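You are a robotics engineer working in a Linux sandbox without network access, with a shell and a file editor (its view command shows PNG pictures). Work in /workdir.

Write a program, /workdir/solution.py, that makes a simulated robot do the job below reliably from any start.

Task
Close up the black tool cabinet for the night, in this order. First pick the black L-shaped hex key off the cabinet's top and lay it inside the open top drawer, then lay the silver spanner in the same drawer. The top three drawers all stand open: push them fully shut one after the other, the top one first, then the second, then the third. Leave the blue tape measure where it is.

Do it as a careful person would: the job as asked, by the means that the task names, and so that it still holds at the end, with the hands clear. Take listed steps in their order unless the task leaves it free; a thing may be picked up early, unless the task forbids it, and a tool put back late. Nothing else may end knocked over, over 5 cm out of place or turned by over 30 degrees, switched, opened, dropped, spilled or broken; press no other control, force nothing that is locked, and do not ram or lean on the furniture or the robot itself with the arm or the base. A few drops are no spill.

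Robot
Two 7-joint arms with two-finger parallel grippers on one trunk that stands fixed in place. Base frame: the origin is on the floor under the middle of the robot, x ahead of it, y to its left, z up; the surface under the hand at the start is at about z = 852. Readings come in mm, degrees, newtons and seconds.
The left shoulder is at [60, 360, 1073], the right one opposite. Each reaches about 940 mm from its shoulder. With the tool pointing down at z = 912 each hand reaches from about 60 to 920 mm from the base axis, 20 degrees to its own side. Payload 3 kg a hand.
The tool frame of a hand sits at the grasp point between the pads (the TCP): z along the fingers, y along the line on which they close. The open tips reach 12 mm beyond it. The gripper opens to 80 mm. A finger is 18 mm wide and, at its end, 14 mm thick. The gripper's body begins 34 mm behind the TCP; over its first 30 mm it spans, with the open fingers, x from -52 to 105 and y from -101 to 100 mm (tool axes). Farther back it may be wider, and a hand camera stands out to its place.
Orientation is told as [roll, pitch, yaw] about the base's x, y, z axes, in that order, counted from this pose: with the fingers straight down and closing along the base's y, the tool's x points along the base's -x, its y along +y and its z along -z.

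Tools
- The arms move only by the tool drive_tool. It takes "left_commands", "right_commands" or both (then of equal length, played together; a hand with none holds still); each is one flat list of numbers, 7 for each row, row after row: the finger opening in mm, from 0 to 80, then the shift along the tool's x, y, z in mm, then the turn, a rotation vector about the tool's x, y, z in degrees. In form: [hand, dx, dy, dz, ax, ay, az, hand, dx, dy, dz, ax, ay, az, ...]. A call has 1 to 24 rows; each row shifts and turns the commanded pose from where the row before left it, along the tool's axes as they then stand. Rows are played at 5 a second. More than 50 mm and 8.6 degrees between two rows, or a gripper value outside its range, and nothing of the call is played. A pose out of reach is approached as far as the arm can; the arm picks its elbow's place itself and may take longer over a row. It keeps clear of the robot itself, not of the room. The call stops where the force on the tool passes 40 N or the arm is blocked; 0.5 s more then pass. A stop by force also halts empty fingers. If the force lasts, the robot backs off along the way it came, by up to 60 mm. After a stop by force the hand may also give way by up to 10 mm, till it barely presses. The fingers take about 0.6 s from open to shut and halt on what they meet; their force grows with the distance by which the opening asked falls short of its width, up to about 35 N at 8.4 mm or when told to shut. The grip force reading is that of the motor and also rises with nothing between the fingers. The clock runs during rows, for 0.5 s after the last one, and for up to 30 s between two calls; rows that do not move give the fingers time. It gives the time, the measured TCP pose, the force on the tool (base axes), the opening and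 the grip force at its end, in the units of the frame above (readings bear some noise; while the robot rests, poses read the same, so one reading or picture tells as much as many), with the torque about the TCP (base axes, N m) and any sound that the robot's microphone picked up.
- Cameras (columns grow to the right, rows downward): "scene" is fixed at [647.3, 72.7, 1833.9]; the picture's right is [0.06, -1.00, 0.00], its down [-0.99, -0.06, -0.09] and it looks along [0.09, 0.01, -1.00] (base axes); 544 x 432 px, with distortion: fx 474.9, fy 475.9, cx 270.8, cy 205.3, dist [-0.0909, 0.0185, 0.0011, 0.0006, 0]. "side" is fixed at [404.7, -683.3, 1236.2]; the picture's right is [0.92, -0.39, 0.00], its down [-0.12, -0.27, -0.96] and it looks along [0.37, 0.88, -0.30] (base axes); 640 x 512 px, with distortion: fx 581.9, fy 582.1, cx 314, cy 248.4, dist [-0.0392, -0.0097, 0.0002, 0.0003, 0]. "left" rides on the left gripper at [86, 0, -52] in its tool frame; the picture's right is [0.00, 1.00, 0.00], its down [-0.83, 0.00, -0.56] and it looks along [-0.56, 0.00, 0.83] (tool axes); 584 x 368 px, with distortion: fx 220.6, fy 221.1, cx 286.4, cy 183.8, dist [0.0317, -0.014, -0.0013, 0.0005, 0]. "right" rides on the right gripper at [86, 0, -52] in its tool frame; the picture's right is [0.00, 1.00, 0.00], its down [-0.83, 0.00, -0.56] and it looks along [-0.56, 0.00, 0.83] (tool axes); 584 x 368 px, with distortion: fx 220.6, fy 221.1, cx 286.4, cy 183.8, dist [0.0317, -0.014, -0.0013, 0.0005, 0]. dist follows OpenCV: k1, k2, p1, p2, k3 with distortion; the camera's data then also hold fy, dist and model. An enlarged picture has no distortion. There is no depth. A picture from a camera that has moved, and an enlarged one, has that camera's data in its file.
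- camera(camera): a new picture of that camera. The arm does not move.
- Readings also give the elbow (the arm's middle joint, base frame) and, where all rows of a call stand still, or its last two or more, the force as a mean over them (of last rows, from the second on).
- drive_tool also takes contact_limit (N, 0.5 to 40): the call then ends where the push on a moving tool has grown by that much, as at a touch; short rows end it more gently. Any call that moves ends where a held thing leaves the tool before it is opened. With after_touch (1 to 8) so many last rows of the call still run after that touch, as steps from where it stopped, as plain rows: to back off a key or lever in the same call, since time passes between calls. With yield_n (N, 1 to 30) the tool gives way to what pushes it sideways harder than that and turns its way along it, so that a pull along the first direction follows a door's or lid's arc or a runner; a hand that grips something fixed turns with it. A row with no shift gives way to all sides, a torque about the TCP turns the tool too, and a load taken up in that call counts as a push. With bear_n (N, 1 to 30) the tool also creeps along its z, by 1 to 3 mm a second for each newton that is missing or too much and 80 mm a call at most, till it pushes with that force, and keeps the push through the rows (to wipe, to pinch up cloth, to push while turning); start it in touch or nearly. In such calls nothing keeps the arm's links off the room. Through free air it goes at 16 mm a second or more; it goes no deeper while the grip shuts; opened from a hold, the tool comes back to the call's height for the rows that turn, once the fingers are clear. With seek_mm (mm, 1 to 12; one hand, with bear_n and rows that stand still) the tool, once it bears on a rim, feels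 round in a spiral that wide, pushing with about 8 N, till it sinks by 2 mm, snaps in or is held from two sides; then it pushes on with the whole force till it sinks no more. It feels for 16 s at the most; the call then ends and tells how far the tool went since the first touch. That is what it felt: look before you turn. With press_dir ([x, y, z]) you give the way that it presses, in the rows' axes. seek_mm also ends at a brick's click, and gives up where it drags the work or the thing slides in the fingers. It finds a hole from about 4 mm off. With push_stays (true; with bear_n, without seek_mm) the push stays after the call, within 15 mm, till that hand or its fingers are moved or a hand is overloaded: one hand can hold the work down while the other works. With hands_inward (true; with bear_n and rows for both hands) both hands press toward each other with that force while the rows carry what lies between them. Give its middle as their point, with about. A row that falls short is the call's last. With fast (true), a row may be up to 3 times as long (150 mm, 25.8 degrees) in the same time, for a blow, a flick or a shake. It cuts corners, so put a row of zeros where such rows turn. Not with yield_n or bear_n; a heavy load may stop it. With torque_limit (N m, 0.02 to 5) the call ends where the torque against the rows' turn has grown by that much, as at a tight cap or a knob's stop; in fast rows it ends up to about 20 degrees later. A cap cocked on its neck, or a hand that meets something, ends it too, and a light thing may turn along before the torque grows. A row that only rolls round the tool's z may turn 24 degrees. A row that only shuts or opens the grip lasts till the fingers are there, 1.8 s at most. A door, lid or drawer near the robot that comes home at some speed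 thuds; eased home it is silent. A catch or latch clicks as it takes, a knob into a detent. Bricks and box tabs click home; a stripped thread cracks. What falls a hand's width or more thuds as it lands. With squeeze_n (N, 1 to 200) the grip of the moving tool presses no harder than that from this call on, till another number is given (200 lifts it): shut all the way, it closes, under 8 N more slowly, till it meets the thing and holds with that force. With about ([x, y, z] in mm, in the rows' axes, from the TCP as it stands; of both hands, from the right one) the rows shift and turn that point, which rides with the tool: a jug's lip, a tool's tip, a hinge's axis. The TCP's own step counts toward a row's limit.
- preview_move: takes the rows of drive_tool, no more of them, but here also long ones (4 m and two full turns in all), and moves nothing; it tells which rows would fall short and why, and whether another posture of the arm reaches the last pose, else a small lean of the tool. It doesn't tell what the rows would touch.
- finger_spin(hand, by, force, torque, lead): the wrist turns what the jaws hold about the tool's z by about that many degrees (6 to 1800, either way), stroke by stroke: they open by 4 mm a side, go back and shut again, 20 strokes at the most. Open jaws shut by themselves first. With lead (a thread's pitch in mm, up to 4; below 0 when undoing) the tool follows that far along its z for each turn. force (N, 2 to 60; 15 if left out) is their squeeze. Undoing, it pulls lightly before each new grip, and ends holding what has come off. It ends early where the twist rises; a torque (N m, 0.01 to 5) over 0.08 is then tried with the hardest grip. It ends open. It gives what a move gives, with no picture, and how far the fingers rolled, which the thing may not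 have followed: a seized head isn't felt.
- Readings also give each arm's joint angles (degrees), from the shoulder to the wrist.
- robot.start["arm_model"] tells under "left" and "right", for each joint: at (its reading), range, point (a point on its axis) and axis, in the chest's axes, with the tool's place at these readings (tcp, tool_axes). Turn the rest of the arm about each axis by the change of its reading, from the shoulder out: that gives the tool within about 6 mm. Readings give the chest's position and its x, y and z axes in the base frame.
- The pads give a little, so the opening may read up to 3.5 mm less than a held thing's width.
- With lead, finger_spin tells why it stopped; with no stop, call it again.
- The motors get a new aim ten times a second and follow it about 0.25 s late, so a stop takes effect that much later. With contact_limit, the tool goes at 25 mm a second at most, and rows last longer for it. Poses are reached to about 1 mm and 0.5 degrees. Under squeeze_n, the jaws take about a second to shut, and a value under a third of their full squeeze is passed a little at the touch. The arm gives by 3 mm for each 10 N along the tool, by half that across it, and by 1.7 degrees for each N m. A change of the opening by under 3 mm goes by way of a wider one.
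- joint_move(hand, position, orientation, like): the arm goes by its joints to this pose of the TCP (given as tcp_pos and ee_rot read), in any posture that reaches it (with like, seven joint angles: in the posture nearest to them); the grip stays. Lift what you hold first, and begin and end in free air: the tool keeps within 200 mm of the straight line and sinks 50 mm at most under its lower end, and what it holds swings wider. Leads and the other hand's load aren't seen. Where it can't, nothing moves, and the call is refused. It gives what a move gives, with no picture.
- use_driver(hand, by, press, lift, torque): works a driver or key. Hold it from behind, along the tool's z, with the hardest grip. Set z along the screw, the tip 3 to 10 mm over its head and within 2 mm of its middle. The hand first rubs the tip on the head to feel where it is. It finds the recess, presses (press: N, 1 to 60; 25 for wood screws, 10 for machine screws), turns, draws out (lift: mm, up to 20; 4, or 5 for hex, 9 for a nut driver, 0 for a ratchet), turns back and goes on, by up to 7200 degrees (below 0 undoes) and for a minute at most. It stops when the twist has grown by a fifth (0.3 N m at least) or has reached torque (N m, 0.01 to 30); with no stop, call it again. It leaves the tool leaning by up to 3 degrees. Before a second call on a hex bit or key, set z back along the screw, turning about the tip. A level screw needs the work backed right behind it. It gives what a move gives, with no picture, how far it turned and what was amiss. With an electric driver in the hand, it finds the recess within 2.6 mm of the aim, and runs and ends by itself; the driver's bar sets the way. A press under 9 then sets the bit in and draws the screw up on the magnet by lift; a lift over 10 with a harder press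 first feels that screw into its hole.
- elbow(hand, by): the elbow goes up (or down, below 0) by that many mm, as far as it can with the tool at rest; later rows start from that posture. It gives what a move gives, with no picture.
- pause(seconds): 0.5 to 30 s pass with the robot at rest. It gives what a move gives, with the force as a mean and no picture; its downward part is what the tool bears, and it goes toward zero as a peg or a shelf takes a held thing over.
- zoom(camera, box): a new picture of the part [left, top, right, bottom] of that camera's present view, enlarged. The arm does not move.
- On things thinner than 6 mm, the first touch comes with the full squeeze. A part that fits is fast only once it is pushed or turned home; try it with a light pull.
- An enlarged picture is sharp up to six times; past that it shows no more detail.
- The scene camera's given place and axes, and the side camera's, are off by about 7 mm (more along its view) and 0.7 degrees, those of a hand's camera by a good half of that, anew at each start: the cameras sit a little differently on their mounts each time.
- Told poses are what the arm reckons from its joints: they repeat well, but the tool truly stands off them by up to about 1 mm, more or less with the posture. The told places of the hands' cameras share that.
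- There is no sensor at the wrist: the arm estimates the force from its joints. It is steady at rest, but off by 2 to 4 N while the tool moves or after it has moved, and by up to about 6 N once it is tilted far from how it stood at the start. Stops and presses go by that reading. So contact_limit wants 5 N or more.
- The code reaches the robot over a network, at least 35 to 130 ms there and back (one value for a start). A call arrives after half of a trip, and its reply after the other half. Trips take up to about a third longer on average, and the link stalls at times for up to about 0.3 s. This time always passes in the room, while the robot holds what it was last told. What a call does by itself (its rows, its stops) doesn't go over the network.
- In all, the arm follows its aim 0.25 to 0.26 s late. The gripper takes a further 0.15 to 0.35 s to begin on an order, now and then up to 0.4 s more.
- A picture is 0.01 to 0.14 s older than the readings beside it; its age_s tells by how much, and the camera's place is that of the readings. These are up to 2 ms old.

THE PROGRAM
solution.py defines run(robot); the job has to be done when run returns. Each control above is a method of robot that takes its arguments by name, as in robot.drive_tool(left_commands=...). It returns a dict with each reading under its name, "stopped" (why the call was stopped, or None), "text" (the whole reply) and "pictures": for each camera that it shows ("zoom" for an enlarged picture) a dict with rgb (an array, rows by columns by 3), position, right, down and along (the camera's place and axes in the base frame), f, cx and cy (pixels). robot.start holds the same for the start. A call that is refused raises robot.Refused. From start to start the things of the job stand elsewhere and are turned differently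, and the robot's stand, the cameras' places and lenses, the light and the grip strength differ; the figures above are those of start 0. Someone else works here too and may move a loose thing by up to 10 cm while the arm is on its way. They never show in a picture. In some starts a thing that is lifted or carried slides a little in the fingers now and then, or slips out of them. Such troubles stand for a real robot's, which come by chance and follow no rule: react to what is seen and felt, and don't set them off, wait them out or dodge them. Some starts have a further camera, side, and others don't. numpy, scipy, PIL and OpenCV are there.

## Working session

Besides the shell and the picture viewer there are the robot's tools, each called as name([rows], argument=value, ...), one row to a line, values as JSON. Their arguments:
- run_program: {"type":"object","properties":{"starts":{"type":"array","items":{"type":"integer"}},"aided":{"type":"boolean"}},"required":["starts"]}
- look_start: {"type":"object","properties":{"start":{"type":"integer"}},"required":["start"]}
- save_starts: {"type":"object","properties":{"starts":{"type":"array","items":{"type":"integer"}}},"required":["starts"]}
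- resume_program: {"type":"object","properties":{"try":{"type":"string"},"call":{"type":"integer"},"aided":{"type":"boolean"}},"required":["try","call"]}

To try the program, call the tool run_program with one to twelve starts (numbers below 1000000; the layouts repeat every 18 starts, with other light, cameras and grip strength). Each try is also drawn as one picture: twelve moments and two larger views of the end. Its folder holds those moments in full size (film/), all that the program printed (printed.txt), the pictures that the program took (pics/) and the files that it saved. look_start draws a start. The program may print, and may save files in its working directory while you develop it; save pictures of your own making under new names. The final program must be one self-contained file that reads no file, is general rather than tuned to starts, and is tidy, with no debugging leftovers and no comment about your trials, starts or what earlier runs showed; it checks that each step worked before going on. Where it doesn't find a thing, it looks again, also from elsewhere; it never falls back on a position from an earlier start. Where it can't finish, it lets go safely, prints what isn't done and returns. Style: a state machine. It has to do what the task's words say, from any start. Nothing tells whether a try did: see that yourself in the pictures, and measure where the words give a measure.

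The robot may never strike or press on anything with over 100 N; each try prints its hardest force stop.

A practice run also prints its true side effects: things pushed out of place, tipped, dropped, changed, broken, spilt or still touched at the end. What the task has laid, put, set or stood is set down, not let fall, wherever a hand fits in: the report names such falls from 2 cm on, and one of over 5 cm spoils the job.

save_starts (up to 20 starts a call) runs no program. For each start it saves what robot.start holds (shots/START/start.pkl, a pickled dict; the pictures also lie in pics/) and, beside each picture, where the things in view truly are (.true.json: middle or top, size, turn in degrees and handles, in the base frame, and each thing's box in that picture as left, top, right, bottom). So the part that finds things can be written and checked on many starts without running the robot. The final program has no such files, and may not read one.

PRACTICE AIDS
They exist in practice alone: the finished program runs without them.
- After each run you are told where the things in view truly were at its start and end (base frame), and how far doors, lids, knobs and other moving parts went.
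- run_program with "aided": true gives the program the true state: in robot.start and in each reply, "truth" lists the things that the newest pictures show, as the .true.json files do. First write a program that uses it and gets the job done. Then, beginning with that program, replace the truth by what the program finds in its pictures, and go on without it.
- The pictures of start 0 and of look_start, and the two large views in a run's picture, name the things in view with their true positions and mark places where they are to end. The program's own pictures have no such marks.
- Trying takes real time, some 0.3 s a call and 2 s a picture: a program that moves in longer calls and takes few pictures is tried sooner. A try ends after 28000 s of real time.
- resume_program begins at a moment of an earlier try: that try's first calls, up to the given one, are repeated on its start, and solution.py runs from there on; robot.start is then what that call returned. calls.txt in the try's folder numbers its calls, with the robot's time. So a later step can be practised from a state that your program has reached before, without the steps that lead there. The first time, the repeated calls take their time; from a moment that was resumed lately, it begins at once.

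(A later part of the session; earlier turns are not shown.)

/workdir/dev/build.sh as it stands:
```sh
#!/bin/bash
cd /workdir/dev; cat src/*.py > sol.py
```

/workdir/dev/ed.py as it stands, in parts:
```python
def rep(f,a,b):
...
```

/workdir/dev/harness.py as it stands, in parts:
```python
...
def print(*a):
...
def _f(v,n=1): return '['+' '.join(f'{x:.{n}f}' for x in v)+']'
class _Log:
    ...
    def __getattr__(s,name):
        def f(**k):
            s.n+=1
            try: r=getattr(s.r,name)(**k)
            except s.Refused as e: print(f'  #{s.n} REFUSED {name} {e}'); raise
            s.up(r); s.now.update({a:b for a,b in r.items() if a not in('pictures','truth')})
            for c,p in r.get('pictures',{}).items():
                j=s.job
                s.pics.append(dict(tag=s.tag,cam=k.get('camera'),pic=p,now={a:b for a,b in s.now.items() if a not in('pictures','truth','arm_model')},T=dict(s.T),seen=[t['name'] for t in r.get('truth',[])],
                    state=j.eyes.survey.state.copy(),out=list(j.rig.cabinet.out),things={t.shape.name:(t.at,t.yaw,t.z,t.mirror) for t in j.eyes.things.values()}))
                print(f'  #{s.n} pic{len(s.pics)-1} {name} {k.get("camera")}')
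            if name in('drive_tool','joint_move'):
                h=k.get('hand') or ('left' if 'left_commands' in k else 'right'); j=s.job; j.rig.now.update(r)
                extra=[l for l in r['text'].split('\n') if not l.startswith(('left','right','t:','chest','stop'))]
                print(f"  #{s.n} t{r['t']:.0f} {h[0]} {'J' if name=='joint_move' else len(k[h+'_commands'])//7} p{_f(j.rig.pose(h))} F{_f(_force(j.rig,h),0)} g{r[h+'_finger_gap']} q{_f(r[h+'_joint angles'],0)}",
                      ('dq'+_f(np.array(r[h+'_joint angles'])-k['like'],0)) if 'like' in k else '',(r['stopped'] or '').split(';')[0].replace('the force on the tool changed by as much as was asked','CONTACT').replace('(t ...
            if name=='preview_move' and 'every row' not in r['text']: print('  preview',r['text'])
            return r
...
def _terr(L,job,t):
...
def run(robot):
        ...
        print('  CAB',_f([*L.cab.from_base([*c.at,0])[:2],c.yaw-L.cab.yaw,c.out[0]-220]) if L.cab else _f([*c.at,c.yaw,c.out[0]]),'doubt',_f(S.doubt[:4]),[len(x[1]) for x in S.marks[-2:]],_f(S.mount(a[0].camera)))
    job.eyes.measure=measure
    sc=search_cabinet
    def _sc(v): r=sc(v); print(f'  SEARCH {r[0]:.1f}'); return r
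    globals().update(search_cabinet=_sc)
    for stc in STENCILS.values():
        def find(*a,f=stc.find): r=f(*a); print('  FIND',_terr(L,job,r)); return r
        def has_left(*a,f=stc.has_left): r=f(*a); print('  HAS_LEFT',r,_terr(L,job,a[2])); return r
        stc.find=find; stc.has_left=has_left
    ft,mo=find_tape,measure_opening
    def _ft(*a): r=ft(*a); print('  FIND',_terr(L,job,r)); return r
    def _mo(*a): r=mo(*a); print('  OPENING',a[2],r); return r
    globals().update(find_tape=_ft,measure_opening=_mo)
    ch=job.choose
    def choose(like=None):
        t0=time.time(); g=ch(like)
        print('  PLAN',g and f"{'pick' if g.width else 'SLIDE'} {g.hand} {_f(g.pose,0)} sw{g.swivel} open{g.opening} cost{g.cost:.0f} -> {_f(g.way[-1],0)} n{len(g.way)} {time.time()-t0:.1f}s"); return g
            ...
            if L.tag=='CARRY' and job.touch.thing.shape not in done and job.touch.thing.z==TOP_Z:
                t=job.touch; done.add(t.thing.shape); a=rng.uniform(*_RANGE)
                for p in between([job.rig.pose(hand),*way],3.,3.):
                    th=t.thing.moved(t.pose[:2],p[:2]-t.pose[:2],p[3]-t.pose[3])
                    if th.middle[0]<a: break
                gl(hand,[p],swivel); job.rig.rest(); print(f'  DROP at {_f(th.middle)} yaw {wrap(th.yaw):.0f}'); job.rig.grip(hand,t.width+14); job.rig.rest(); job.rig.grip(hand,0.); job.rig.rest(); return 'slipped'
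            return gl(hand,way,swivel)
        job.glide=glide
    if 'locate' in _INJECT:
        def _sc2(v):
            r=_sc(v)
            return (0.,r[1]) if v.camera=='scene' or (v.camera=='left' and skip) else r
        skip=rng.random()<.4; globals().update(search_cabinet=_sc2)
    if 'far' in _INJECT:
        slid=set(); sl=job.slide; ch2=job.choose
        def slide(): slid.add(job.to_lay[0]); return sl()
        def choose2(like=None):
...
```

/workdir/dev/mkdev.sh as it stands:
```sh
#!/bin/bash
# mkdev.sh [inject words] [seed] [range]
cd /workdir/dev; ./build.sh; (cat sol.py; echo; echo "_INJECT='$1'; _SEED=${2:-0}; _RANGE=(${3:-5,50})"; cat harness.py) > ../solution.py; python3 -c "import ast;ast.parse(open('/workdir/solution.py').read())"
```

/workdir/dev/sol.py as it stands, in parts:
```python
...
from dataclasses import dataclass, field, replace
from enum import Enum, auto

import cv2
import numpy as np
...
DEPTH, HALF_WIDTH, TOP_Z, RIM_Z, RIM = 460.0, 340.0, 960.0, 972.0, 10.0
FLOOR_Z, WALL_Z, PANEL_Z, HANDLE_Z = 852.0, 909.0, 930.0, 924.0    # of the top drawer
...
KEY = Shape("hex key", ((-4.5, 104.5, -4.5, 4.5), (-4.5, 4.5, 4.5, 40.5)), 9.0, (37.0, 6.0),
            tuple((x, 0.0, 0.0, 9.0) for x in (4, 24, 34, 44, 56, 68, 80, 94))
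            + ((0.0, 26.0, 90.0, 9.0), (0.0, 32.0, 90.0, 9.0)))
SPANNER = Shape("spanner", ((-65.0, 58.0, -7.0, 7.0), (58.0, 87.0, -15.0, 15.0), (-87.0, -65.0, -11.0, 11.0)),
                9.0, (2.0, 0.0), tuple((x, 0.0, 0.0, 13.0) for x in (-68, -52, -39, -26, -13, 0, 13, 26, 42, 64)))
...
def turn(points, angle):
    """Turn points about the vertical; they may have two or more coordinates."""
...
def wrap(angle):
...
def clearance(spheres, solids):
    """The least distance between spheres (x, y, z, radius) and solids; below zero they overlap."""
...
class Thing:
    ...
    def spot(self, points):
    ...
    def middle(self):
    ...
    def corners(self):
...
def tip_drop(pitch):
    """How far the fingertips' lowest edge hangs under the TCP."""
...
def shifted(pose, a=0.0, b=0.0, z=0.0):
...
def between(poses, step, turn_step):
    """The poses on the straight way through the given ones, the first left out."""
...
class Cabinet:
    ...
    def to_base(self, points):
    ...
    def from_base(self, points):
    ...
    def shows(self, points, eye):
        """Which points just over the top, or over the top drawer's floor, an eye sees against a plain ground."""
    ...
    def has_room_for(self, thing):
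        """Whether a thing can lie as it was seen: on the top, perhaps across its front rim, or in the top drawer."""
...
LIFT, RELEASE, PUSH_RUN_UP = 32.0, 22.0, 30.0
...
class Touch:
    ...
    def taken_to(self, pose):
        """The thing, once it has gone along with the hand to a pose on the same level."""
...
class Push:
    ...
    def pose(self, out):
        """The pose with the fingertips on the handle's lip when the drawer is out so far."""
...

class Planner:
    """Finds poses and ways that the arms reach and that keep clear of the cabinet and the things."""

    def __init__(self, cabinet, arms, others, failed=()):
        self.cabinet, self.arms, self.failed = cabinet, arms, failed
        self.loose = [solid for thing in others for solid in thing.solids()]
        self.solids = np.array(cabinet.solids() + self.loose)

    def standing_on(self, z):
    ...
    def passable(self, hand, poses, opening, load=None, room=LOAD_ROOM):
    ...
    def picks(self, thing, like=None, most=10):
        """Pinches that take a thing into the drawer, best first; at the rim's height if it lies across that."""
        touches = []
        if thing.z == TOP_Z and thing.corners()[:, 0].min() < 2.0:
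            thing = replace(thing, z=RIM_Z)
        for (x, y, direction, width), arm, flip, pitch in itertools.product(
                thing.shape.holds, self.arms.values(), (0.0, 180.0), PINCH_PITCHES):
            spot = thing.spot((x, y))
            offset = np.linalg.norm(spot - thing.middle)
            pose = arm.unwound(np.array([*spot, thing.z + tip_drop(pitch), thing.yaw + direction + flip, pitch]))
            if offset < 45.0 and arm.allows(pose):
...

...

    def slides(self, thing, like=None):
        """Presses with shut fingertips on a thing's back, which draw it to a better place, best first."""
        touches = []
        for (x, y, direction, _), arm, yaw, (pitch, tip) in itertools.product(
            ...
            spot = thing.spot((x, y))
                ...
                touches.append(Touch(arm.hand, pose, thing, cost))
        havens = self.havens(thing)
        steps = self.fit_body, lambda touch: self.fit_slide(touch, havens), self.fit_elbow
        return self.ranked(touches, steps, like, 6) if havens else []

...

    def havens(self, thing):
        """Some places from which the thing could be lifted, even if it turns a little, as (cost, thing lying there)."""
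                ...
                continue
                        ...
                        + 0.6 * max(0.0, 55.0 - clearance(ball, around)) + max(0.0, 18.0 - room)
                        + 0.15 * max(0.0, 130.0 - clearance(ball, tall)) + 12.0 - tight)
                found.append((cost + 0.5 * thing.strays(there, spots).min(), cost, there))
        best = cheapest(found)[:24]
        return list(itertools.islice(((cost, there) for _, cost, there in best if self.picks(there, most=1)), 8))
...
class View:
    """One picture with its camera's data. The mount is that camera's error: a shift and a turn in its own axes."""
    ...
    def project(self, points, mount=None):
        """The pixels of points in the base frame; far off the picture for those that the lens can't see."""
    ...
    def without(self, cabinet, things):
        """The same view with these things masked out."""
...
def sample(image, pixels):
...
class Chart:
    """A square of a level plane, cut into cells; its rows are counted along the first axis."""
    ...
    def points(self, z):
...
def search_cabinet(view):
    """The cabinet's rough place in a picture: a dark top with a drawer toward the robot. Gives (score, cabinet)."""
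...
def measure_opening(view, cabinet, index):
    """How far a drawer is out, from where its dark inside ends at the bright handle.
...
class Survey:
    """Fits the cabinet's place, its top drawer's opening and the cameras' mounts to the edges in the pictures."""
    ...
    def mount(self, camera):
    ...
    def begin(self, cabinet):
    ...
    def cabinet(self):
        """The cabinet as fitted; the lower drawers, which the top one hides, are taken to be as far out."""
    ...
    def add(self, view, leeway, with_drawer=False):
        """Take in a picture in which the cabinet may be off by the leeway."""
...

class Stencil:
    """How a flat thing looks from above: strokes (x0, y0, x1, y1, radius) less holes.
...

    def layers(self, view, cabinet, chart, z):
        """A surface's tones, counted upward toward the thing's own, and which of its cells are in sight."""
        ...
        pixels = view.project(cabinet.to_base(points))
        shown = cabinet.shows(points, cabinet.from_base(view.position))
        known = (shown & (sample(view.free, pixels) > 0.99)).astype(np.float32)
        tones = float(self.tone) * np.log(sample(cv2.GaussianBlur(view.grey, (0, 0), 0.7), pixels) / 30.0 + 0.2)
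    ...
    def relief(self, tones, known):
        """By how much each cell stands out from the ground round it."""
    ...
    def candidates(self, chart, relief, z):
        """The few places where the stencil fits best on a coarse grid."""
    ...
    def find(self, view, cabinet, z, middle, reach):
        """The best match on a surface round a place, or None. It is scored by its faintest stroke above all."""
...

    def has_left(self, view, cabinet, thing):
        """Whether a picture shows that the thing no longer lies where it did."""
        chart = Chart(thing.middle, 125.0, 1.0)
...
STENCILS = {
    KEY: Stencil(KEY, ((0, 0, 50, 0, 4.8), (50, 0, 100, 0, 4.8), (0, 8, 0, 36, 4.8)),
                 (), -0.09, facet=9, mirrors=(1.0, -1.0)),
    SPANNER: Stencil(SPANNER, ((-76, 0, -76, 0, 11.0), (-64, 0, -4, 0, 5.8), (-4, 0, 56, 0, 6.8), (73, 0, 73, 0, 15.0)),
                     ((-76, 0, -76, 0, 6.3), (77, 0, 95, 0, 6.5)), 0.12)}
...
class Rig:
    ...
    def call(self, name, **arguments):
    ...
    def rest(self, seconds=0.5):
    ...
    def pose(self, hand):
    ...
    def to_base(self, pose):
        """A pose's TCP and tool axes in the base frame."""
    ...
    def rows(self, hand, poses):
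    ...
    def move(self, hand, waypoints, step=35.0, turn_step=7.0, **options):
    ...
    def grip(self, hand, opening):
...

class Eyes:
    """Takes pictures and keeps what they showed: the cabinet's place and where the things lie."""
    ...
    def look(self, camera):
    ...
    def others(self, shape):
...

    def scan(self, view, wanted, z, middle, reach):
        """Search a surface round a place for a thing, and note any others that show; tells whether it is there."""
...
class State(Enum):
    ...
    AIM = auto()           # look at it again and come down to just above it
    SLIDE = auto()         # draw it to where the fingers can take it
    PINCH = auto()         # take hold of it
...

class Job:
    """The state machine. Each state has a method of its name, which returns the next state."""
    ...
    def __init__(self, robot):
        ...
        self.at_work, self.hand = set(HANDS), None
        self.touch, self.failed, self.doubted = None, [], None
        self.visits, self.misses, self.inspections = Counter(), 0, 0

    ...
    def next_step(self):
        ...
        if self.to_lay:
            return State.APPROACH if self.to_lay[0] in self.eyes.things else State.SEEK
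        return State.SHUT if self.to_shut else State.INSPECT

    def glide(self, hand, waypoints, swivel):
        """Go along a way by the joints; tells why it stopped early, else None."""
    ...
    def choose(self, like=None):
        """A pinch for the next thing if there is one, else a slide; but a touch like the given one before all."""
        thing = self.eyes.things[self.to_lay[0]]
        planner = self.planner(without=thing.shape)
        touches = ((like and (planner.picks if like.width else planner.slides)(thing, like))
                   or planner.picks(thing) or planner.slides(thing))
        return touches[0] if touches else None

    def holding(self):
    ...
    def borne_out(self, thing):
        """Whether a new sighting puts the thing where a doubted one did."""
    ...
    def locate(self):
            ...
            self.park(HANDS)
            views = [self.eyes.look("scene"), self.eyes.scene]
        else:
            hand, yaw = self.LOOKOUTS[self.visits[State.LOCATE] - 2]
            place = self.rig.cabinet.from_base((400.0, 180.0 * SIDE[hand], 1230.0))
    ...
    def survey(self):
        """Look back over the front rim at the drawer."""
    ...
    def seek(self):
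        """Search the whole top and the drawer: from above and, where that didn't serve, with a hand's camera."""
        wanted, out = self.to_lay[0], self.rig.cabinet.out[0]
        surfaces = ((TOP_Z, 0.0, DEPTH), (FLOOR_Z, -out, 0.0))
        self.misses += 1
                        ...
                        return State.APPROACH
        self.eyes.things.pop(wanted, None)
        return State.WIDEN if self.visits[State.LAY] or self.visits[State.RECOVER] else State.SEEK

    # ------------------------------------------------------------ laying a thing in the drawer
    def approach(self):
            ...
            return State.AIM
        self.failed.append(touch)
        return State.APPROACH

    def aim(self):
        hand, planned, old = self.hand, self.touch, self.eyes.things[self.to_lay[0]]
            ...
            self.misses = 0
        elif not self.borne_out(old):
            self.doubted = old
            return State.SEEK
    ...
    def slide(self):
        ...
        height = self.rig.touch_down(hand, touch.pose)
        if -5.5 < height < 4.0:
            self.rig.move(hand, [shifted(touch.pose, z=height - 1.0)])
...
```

View /workdir/dev/m1.png

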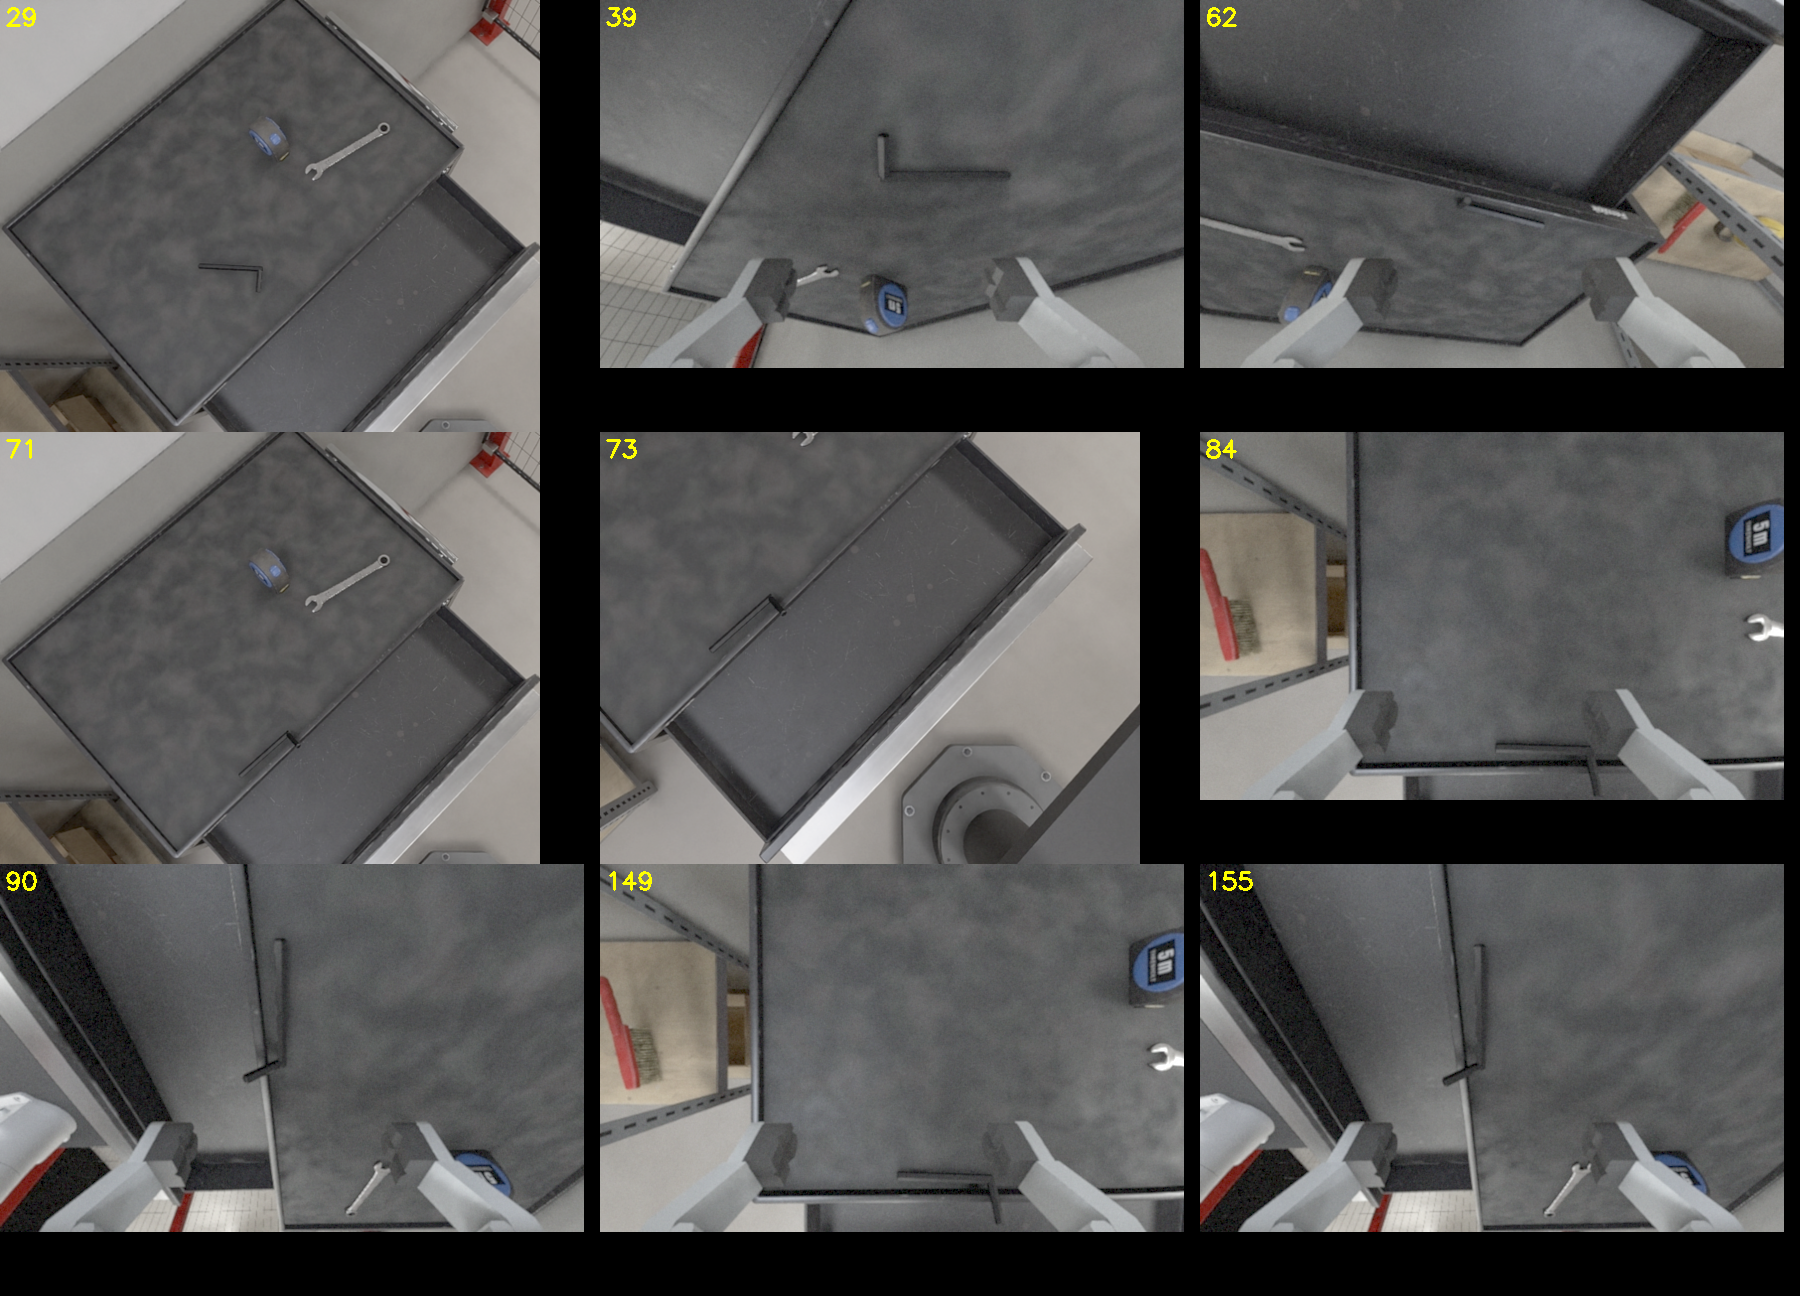

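View /workdir/dev/m2.png

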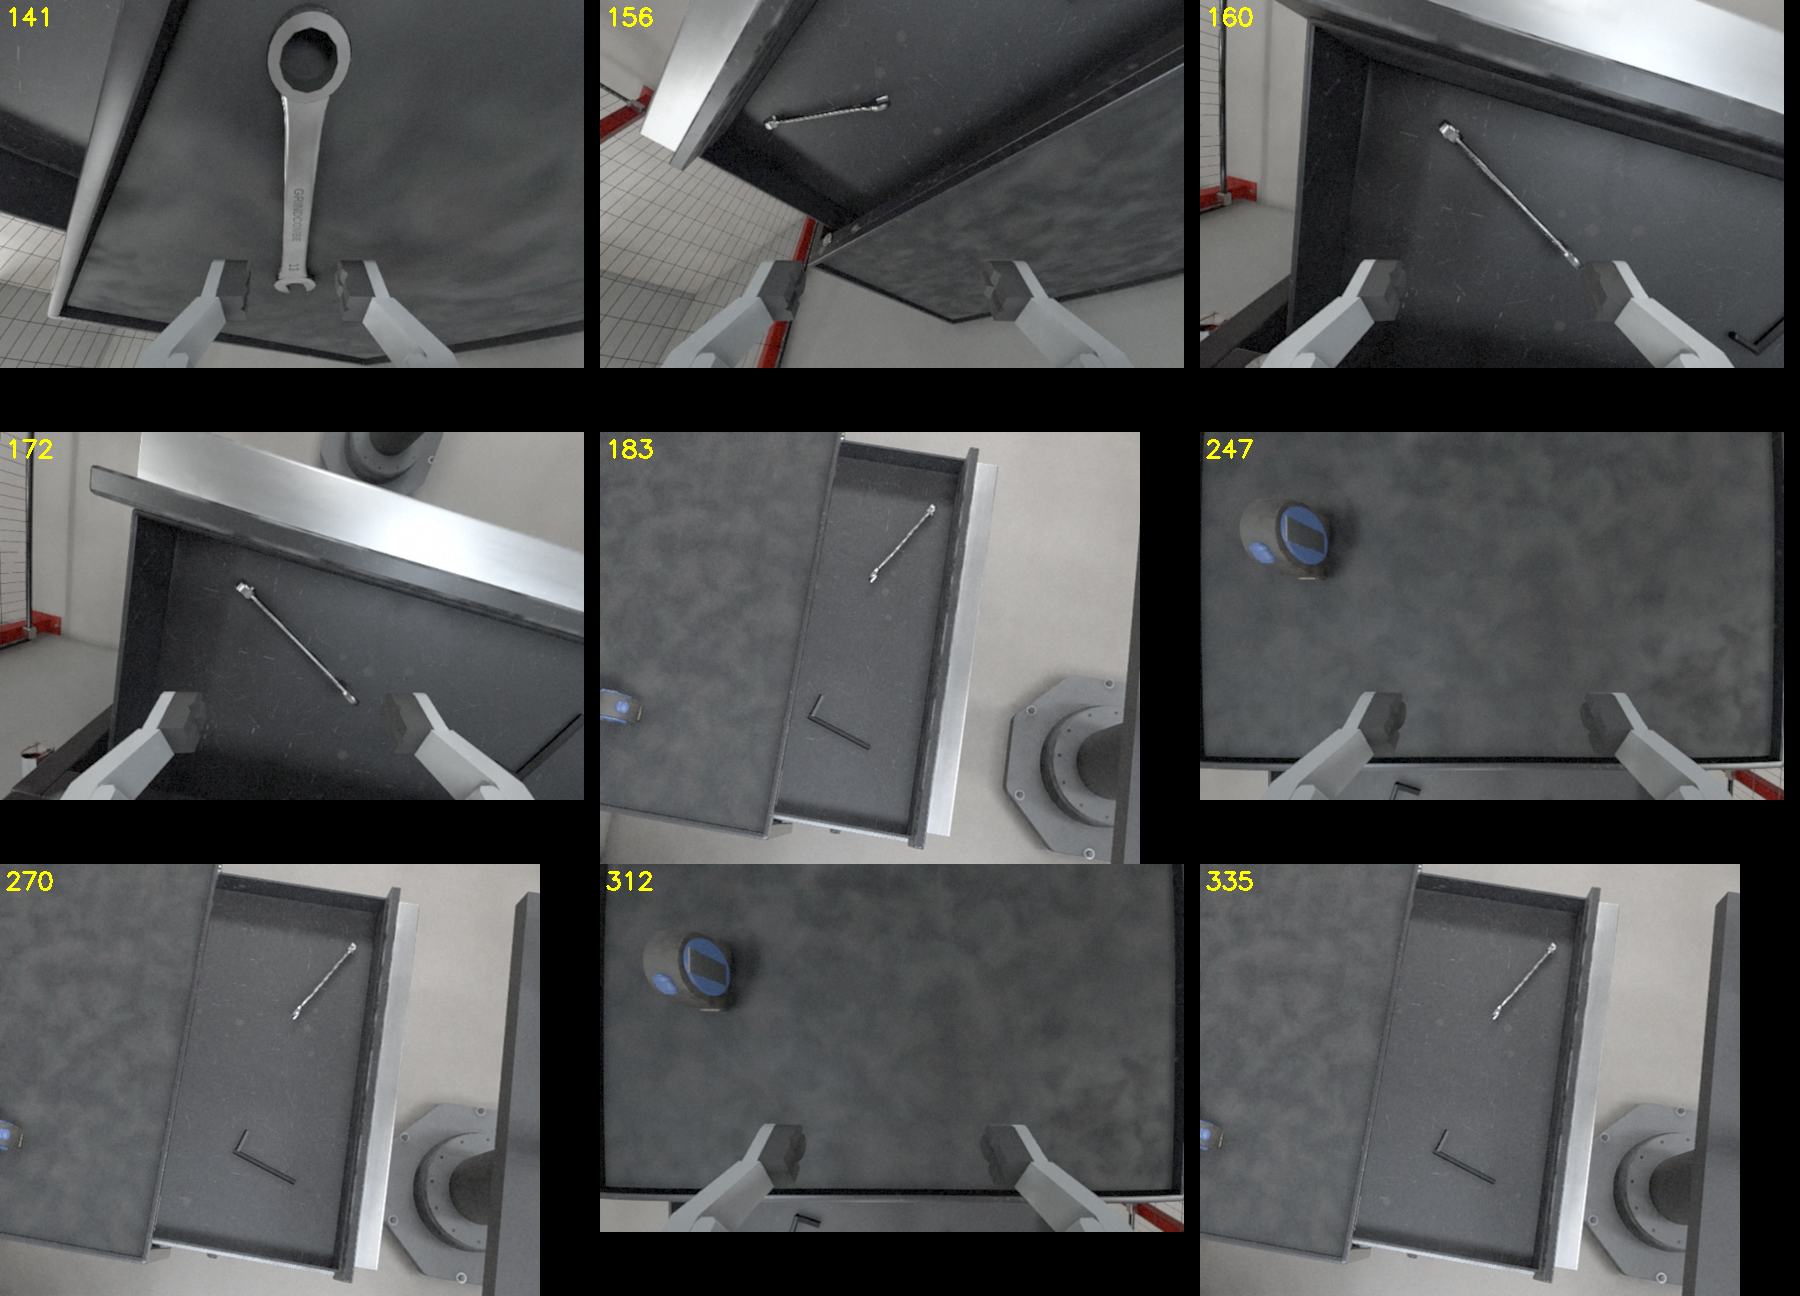

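```bash
cd /workdir/dev; cat /workdir/runs/020_start66/pics/071_zoom.json | head -c 700; echo; cat /workdir/runs/020_start66/pics/012_scene.json | head -c 700; echo; cat > rp.py <<'E'
import json,glob,numpy as np,cv2
from sol import *
def load(d,n,mount=None):
    f=glob.glob(f'/workdir/runs/{d}/pics/{n:03d}_*.png'); f=[x for x in f if n or 'scene' in x][0]
    p=json.load(open(f[:-4]+'.json')); p['rgb']=cv2.imread(f)[:,:,::-1]; cam=f.split('_')[-1][:-4]
    return View('scene' if cam=='zoom' else cam,p,np.zeros(6) if mount is None else mount)
def setup(d,n):
    S=Survey(); v=load(d,n,S.mount('scene')); sc,c=search_cabinet(v); c.out[0]=measure_opening(v,c,0); S.begin(c); S.add(v,20.,True); return S,S.cabinet(),v
E
cat > t10.py <<'E'
from rp import *
ims=[]
for d,b,afters,shape in (('020_start66',29,(71,73,111,138),KEY),('020_start64',32,(182,183,210,211),SPANNER)):
    S,c,v=setup(d,12); m=S.mount('scene'); print(d,c)
    B=load(d,b,m)
    for n in afters:
        A=load(d,n,m)
        for z,a0,a1 in ((TOP_Z,0,DEPTH),(FLOOR_Z,-220,0)):
            t=STENCILS[shape].find(A,c,z,((a0+a1)/2,0),HALF_WIDTH); print(n,z,t and (np.round(t.middle),round(t.yaw),round(t.score,2)))
    A=load(d,afters[0],m); ch=Chart((100,0),340,1.)
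    L=lambda v: np.log(sample(cv2.GaussianBlur(v.grey,(0,0),1.),v.project(c.to_base(ch.points(970.))))+8)
    for X in (B,v):
        dd=L(A)-L(X); dd-=np.median(dd); print('noise',1.48*np.median(np.abs(dd))); ims.append(np.clip(128+400*dd,0,255).astype(np.uint8)[40:500])
cv2.imwrite('m1.png',np.vstack([np.hstack(ims[:2]),np.hstack(ims[2:])]))
E
python3 t10.py
```

```text
{"position": [572.2, -37.2, 1815.7], "right": [-0.7063, -0.708, 0.0], "down": [-0.6924, 0.6907, -0.2087], "along": [0.1477, -0.1474, -0.978], "f": 512.8, "cx": 352.9, "cy": 254.5, "age_s": 0.03}
{"position": [572.2, -37.2, 1815.7], "right": [-0.7063, -0.708, 0.0], "down": [-0.6924, 0.6907, -0.2087], "along": [0.1477, -0.1474, -0.978], "f": 437.2, "cx": 270.8, "cy": 205.3, "fy": 438.2, "dist": [-0.0909, 0.0185, 0.0011, 0.0006, 0], "model": "radial", "age_s": 0.039}
020_start66 Cabinet(at=array([ 691.91540878, -108.53587575]), yaw=np.float64(-0.4391556001183765), out=[np.float64(219.2826867017371), np.float64(219.2826867017371), np.float64(219.2826867017371)])
71 960.0 (array([ 32., 137.]), 267, np.float32(0.67))
71 852.0 None
73 960.0 (array([ 32., 138.]), 268, np.float32(0.85))
73 852.0 (array([-128.,  283.]), 182, np.float32(-0.0))
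111 960.0 (array([ 32., 137.]), 268, np.float32(0.69))
111 852.0 None
138 960.0 (array([ 32., 137.]), 267, np.float32(0.68))
138 852.0 None
noise 0.011361018
noise 0.020851174
020_start64 Cabinet(at=array([717.34561385, -51.98626109]), yaw=np.float64(-0.6283736525134805), out=[np.float64(228.75779844682882), np.float64(228.75779844682882), np.float64(228.75779844682882)])
182 960.0 None
182 852.0 (array([-142., -177.]), 240, np.float32(1.19))
183 960.0 None
183 852.0 (array([-142., -177.]), 240, np.float32(1.03))
210 960.0 None
210 852.0 (array([-168.,  -83.]), 249, np.float32(0.49))
211 960.0 None
211 852.0 (array([-168.,  -83.]), 249, np.float32(0.47))
noise 0.026007863
noise 0.036078826
```

View /workdir/dev/m1.png

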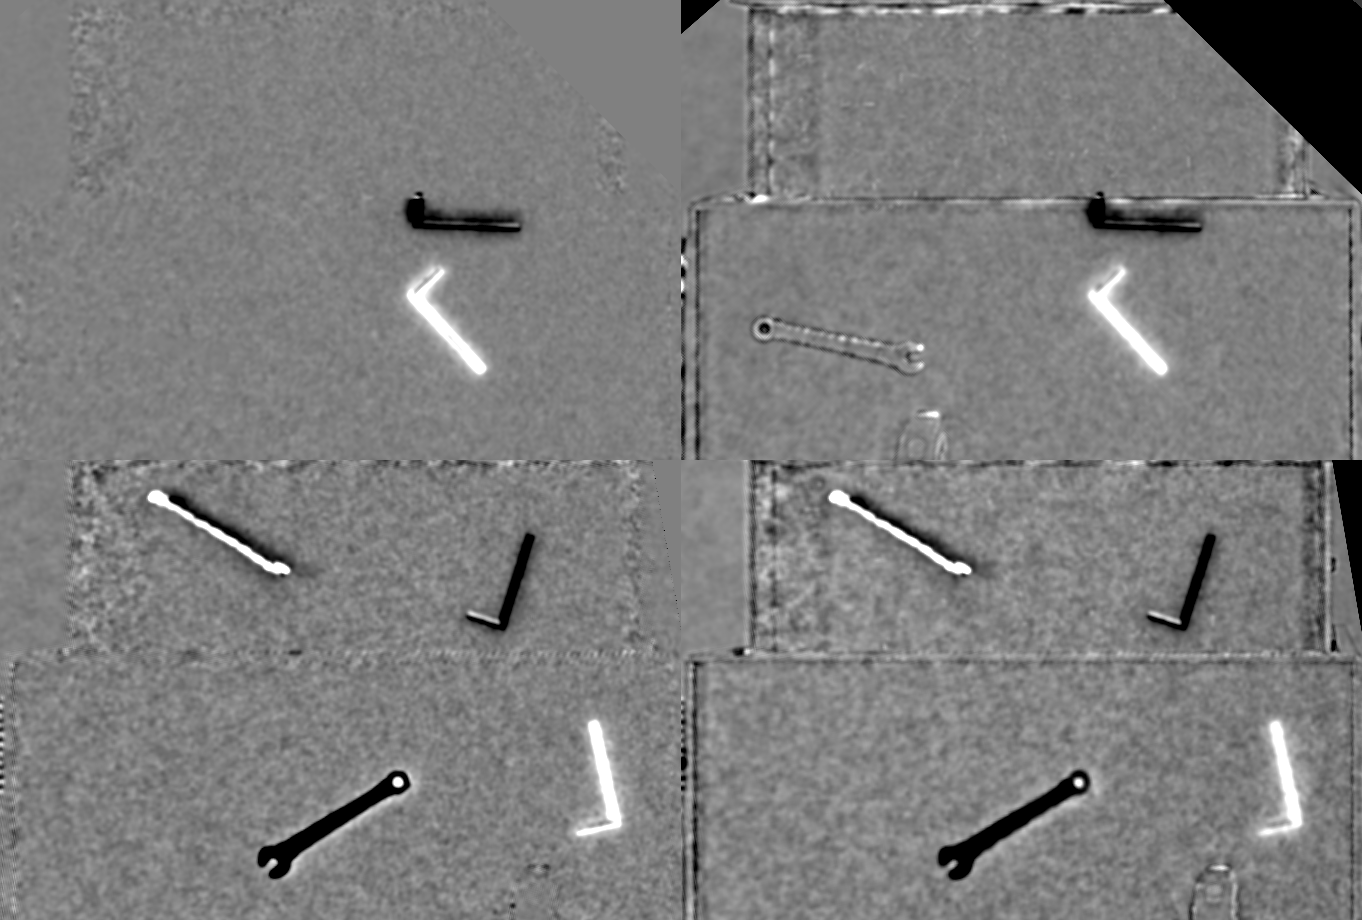

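```bash
cd /workdir/dev; cat ed.py; ls src; cat > e1.py <<'E'
from ed import rep
import glob
F={k:[f for f in glob.glob('src/*.py') if t in open(f).read()][0].split('/')[-1] for k,t in dict(plan='class Planner',sten='class Stencil',eyes='class Eyes',job='class Job').items()}
print(F)
rep(F['plan'],'''        if thing.z == TOP_Z and thing.corners()[:, 0].min() < 2.0:
''','''        if thing.z == TOP_Z and thing.spot([(x, 0.0) for x, *_ in thing.shape.holds])[:, 0].min() < 2.0:
''')
rep(F['plan'],'''    def slides(self, thing, like=None):
        """Presses with shut fingertips on a thing's back, which draw it to a better place, best first."""
''','''    def slides(self, thing, like=None, sideways=0.0):
        """Presses with shut fingertips on a thing's back, which draw it to a better place, best first.

        They take it so far across its length, if they can: that lays a thing flat which leans or stands on its edge.
        """
''')
rep(F['plan'],'havens = self.havens(thing)\n','havens = self.havens(thing, sideways)\n')
rep(F['plan'],'def havens(self, thing):','def havens(self, thing, sideways):')
rep(F['plan'],'''                        + 0.15 * max(0.0, 130.0 - clearance(ball, tall)) + 12.0 - tight)
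''','''                        + 0.15 * max(0.0, 130.0 - clearance(ball, tall)) + 12.0 - tight
                        + max(0.0, sideways - abs(turn(there.middle - thing.middle, -thing.yaw)[1])))
''')
rep(F['sten'],'''    def layers(self, view, cabinet, chart, z):''','''    def layers(self, view, cabinet, chart, z, anywhere=False):''')
rep(F['sten'],'''        shown = cabinet.shows(points, cabinet.from_base(view.position))
''','''        shown = anywhere or cabinet.shows(points, cabinet.from_base(view.position))
''')
rep(F['sten'],'''    def has_left(self, view, cabinet, thing):
        """Whether a picture''','''    def find_new(self, before, after, cabinet, z, middle, drawn):
        """Where the thing roughly lies, however it fell, or None: it stands out in a picture and didn't before.

        The surface has come toward the robot by drawn between the two pictures.
        """
        chart = Chart(middle, HALF_WIDTH, 1.0)
        tones, known = self.layers(after, cabinet, chart, z + 3.0, anywhere=True)
        old, knew = self.layers(before, cabinet, Chart(chart.middle + (drawn, 0.0), HALF_WIDTH, 1.0), z + 3.0, True)
        change = np.maximum(tones - old - np.median(tones - old), 0.0) * knew
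        thing = self.candidates(chart, np.minimum(self.relief(tones, known), change), z)[0]
        fits = thing.middle[0] > -3.0 if z == TOP_Z else cabinet.has_room_for(thing)
        return thing if fits and thing.score > 0.5 * self.least else None

    def has_left(self, view, cabinet, thing):
        """Whether a picture''')
rep(F['eyes'],'''    def scan(self, view, wanted, z, middle, reach):''','''    def scan_change(self, wanted, z, middle):
        """Search a surface for a fallen thing by what has changed there since the start; tells whether it is there."""
        cabinet, drawn = self.rig.cabinet, self.survey.drawn if z == FLOOR_Z else 0.0
        view = self.look("scene").without(cabinet, self.others(wanted))
        thing = STENCILS[wanted].find_new(self.scene, view, cabinet, z, middle, drawn)
        if thing:
            self.things[wanted] = thing
        return bool(thing)

    def scan(self, view, wanted, z, middle, reach):''')
J=F['job']
rep(J,'''    SLIDE = auto()         # draw it to where the fingers can take it''','''    SLIDE = auto()         # draw it to where it lies flat and the fingers can take it''')
rep(J,'''        self.touch, self.failed, self.doubted = None, [], None
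        self.visits, self.misses, self.inspections''','''        self.touch, self.failed, self.doubted, self.askew = None, [], None, False
        self.visits, self.misses, self.inspections''')
rep(J,'''        self.touch, self.failed, self.doubted = None, [], None
        self.visits, self.misses = Counter(), 0''','''        self.touch, self.failed, self.doubted, self.askew = None, [], None, False
        self.visits, self.misses = Counter(), 0''')
rep(J,'''        """A pinch for the next thing if there is one, else a slide; but a touch like the given one before all."""
        thing = self.eyes.things[self.to_lay[0]]
        planner = self.planner(without=thing.shape)
        touches = ((like and (planner.picks if like.width else planner.slides)(thing, like))
                   or planner.picks(thing) or planner.slides(thing))
        return touches[0] if touches else None
''','''        """A touch like the given one, else a pinch, else a slide; a thing that may lie askew is slid first."""
        thing = self.eyes.things[self.to_lay[0]]
        planner = self.planner(without=thing.shape)
        picks, slides = partial(planner.picks, thing), partial(planner.slides, thing, sideways=35.0 * self.askew)
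        first, second = (slides, picks) if self.askew else (picks, slides)
        touches = (like and (picks if like.width else slides)(like)) or first() or second()
        return touches[0] if touches else None
''')
rep(J,'''            views = [self.eyes.look("scene"), self.eyes.scene]
''','''            views = [self.eyes.look("scene"), self.eyes.scene]
            self.eyes.scene = views[0]
''')
rep(J,'''                    return State.APPROACH
            return State.SEEK
''','''                    return State.APPROACH
            self.askew = fell and any(self.eyes.scan_change(wanted, z, ((a0 + a1) / 2, 0.0)) for z, a0, a1 in surfaces)
            return State.APPROACH if self.askew else State.SEEK
''')
rep(J,'''        wanted, out = self.to_lay[0], self.rig.cabinet.out[0]
''','''        wanted, out, fell = self.to_lay[0], self.rig.cabinet.out[0], self.visits[State.CARRY] > 0
''')
rep(J,'''        self.eyes.things.pop(wanted, None)
        return State.WIDEN if self.visits[State.LAY] or self.visits[State.RECOVER] else State.SEEK
''','''        last = self.eyes.things.pop(wanted, None)
        return State.WIDEN if fell and not (last and last.z == TOP_Z) else State.SEEK
''')
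rep(J,'''        elif not self.borne_out(old):
''','''        elif not (self.borne_out(old) or (self.askew and planned and not planned.width)):
''')
rep(J,'if -5.5 < height < 4.0:','if -5.5 < height < 20.0:')
rep(J,'''        self.failed.append(touch)
        self.touch = None
        return State.AIM
''','''        self.failed.append(touch)
        self.touch, self.askew = None, False
        return State.AIM
''')
rep(J,'''        self.failed.append(touch)
        self.doubted = touch.thing
        return State.AIM
''','''        self.failed.append(touch)
        self.touch, self.doubted, self.askew = None, touch.thing, True
        return State.AIM
''')
f0=sorted(glob.glob('src/*.py'))[0].split('/')[-1]
rep(f0,'from enum import Enum, auto\n','from enum import Enum, auto\nfrom functools import partial\n')
E
python3 e1.py; ./build.sh; python3 lint.py
cat > t10.py <<'E'
from rp import *
import time
for d,afters,shape in (('020_start66',(29,71,73,111,138),KEY),('020_start64',(32,182,183),SPANNER)):
    S,c,v=setup(d,12); m=S.mount('scene')
    for n in afters:
        A=load(d,n,m)
        for z,a0,a1 in ((TOP_Z,0,DEPTH),(FLOOR_Z,-220,0)):
          for sh in (KEY,SPANNER):
            st=STENCILS[sh]; t0=time.time()
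            t=st.find_new(v,A,c,z,((a0+a1)/2,0),0.); print(d[-2:],n,z,sh.name,t and (np.round(t.middle),round(t.yaw),t.mirror,round(t.score/st.least,2)),f'{time.time()-t0:.1f}s')
E
python3 t10.py
```

```text
def rep(f,a,b):
    p='/workdir/dev/src/'+f; s=open(p).read(); assert s.count(a)==1,(f,s.count(a),a); open(p,'w').write(s.replace(a,b))
00_head.py
10_geom.py
20_plan.py
30_view.py
32_survey.py
34_things.py
40_rig.py
45_eyes.py
50_job.py
{'plan': '20_plan.py', 'sten': '34_things.py', 'eyes': '45_eyes.py', 'job': '50_job.py'}
attrs never read set()
1821 lines; over 120: 0 max 120
66 29 960.0 hex key (array([ 242., -318.]), 0, 1.0, 0.85) 0.6s
66 29 960.0 spanner None 0.4s
66 29 852.0 hex key None 0.6s
66 29 852.0 spanner None 0.4s
66 71 960.0 hex key (array([ 20., 114.]), 90, 1.0, 1.98) 0.6s
66 71 960.0 spanner None 0.4s
66 71 852.0 hex key (array([ 38., 116.]), 90, 1.0, 1.93) 0.7s
66 71 852.0 spanner None 0.4s
66 73 960.0 hex key (array([ 20., 114.]), 90, 1.0, 2.28) 0.7s
66 73 960.0 spanner None 0.4s
66 73 852.0 hex key (array([ 38., 114.]), 90, 1.0, 2.27) 0.6s
66 73 852.0 spanner None 0.4s
66 111 960.0 hex key (array([ 20., 114.]), 90, 1.0, 1.94) 0.6s
66 111 960.0 spanner None 0.4s
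66 111 852.0 hex key (array([ 38., 116.]), 90, 1.0, 1.89) 0.6s
66 111 852.0 spanner None 0.4s
66 138 960.0 hex key (array([ 20., 114.]), 90, 1.0, 1.92) 0.7s
66 138 960.0 spanner None 0.4s
66 138 852.0 hex key (array([ 38., 116.]), 90, 1.0, 1.9) 0.7s
66 138 852.0 spanner None 0.4s
64 32 960.0 hex key (array([ 400., -318.]), 180, -1.0, 1.04) 0.6s
64 32 960.0 spanner None 0.4s
64 32 852.0 hex key (array([-204.,  252.]), 270, 1.0, 0.94) 0.6s
64 32 852.0 spanner None 0.4s
64 182 960.0 hex key None 0.6s
64 182 960.0 spanner None 0.4s
64 182 852.0 hex key (array([-66., 154.]), 165, 1.0, 3.01) 0.6s
64 182 852.0 spanner (array([-140., -174.]), 240, 1.0, 2.04) 0.4s
64 183 960.0 hex key None 0.6s
64 183 960.0 spanner None 0.4s
64 183 852.0 hex key (array([-66., 154.]), 165, 1.0, 3.22) 0.7s
64 183 852.0 spanner (array([-128., -156.]), 55, 1.0, 1.8) 0.4s
```

```bash
cd /workdir/dev; df -h /workdir | tail -1; du -sh /workdir/runs; python3 - <<'E'
s=open('harness.py').read()
s=s.replace("""    if 'locate' in _INJECT:""","""    if 'rain' in _INJECT:
        gl3=job.glide; count=Counter(); L.pending=None
        def glide3(hand,way,swivel):
            t=job.touch
            if L.tag=='CARRY' and count[t.thing.shape]<_RANGE[2]:
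                P=job.planner(without=t.thing.shape); cur=job.rig.pose(hand); z=TOP_Z+tip_drop(cur[4])+LIFT
                up=shifted(cur,z=max(0.,z-cur[2])); over=shifted(t.way[-1],z=z-t.way[-1][2])
                for k in range(40):
                    v=over+np.array([0,rng.uniform(-70,70),0,rng.uniform(-50,50),0]); v[0]=rng.uniform(60,150)
                    if P.passable(hand,[up,v,over],t.width,t.load): break
                else: return gl3(hand,way,swivel)
                count[t.thing.shape]+=1
                job.rig.move(hand,[up],step=20.); gl3(hand,[v],swivel)
                if not job.holding(): return 'slipped'
                step=rng.uniform(12,35); ps=between([job.rig.pose(hand),over],step,7.); rows=job.rig.rows(hand,ps)
                a=rng.uniform(*_RANGE[:2]); k=next((i for i,p in enumerate(ps) if t.taken_to(p).middle[0]<a),len(ps))
                rows[max(0,k-1):,0]=t.width+14; rows=np.r_[rows,[[t.width+14,0,0,0,0,0,0]]*2][:24]
                job.rig.call('drive_tool',**{hand+'_commands':rows.ravel().tolist()}); job.rig.opening[hand]=t.width+14; job.rig.rest(); job.rig.grip(hand,0.); job.rig.rest()
                print(f'  DROP at a{a:.0f} step{step:.0f}'); job.visits=Counter({State.CARRY:1}); job.failed=[]; job.misses=0
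                return 'slipped'
            return gl3(hand,way,swivel)
        job.glide=glide3
    if 'locate' in _INJECT:""")
s=s.replace("""        stc.find=find; stc.has_left=has_left""","""        def find_new(*a,f=stc.find_new,stc=stc):
            cd=stc.candidates; got=[]
            stc.candidates=lambda *b: got.append(cd(*b)) or got[-1]
            r=f(*a); del stc.candidates; print('  NEW',bool(r),f'{got[0][0].score/stc.least:.2f}',_terr(L,job,got[0][0])); return r
        stc.find=find; stc.has_left=has_left; stc.find_new=find_new""")
s=s.replace("""                print(f'  #{s.n} pic{len(s.pics)-1} {name} {k.get("camera")}')""","""                tr=[f"{t['name'][-3:]}{_f(j.rig.cabinet.from_base(t['centre']),0)}y{wrap(t['yaw']-j.rig.cabinet.yaw):.0f}" for t in r.get('truth',[]) if t['name'] in('large hex key','spanner')]
                print(f'  #{s.n} pic{len(s.pics)-1} {name} {k.get("camera")}',*tr)""")
open('harness.py','w').write(s)
E
cat > rain.py <<'E'
import sys,glob,re,os
from collections import Counter
tot=Counter(); allrows='-a' in sys.argv
for d in sorted(sum((glob.glob(f'/workdir/runs/{a}*') for a in sys.argv[1:] if a[0]!='-'),[])):
    if not os.path.exists(d+'/log.txt'): continue
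    L=open(d+'/log.txt').read().split('\n'); thing='key'; i=0
    idx=[i for i,l in enumerate(L) if l.startswith('== RECOVER')]
    for i in idx:
        pre=[l for l in L[:i] if 'FIND' in l and 'None' not in l and 'tape' not in l]; hl=[l for l in L[:i] if 'HAS_LEFT' in l][-1]; th='key' if 'hex' in hl else 'ner'
        j=next((j for j in range(i+1,len(L)) if L[j].startswith(('== CARRY','== STOP','== GIVE','== SHUT'))),len(L)-1)
        seg=L[i:j+1]; m=next((re.search(th+r'\[(.*?)\]y(\S+)',l) for l in seg if re.search(th+r'\[(.*?)\]',l)),None)
        seq=' '.join(l.split()[1][:2] if l.startswith('==') else 'new' for l in seg if l.startswith('==') or 'NEW True' in l)
        z=m and float(m.group(1).split()[2]); flat=m and (abs(z-856.5)<1.1 or abs(z-964.5)<1.1)
        ok=L[j].startswith('== CARRY') and th==('key' if 'hex' in [l for l in L[:j] if 'HAS_LEFT' in l][-1] else 'ner')
        stops=sum('force' in l and '#' in l for l in seg)
        tot[th,'flat' if flat else 'odd',ok]+=1
        if allrows or not ok or not flat or len(seq)>26 or stops: print(os.path.basename(d),f'L{i}',th,m and m.groups(),'OK' if ok else 'FAIL',seq[3:],f'stops{stops}' if stops else '')
print(dict(tot))
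E
./mkdev.sh "rain noshut" 1 "-60,110,4"
```

```text
/dev/vda        252G  3.7G   78G   5% /
2.0G	/workdir/runs
```

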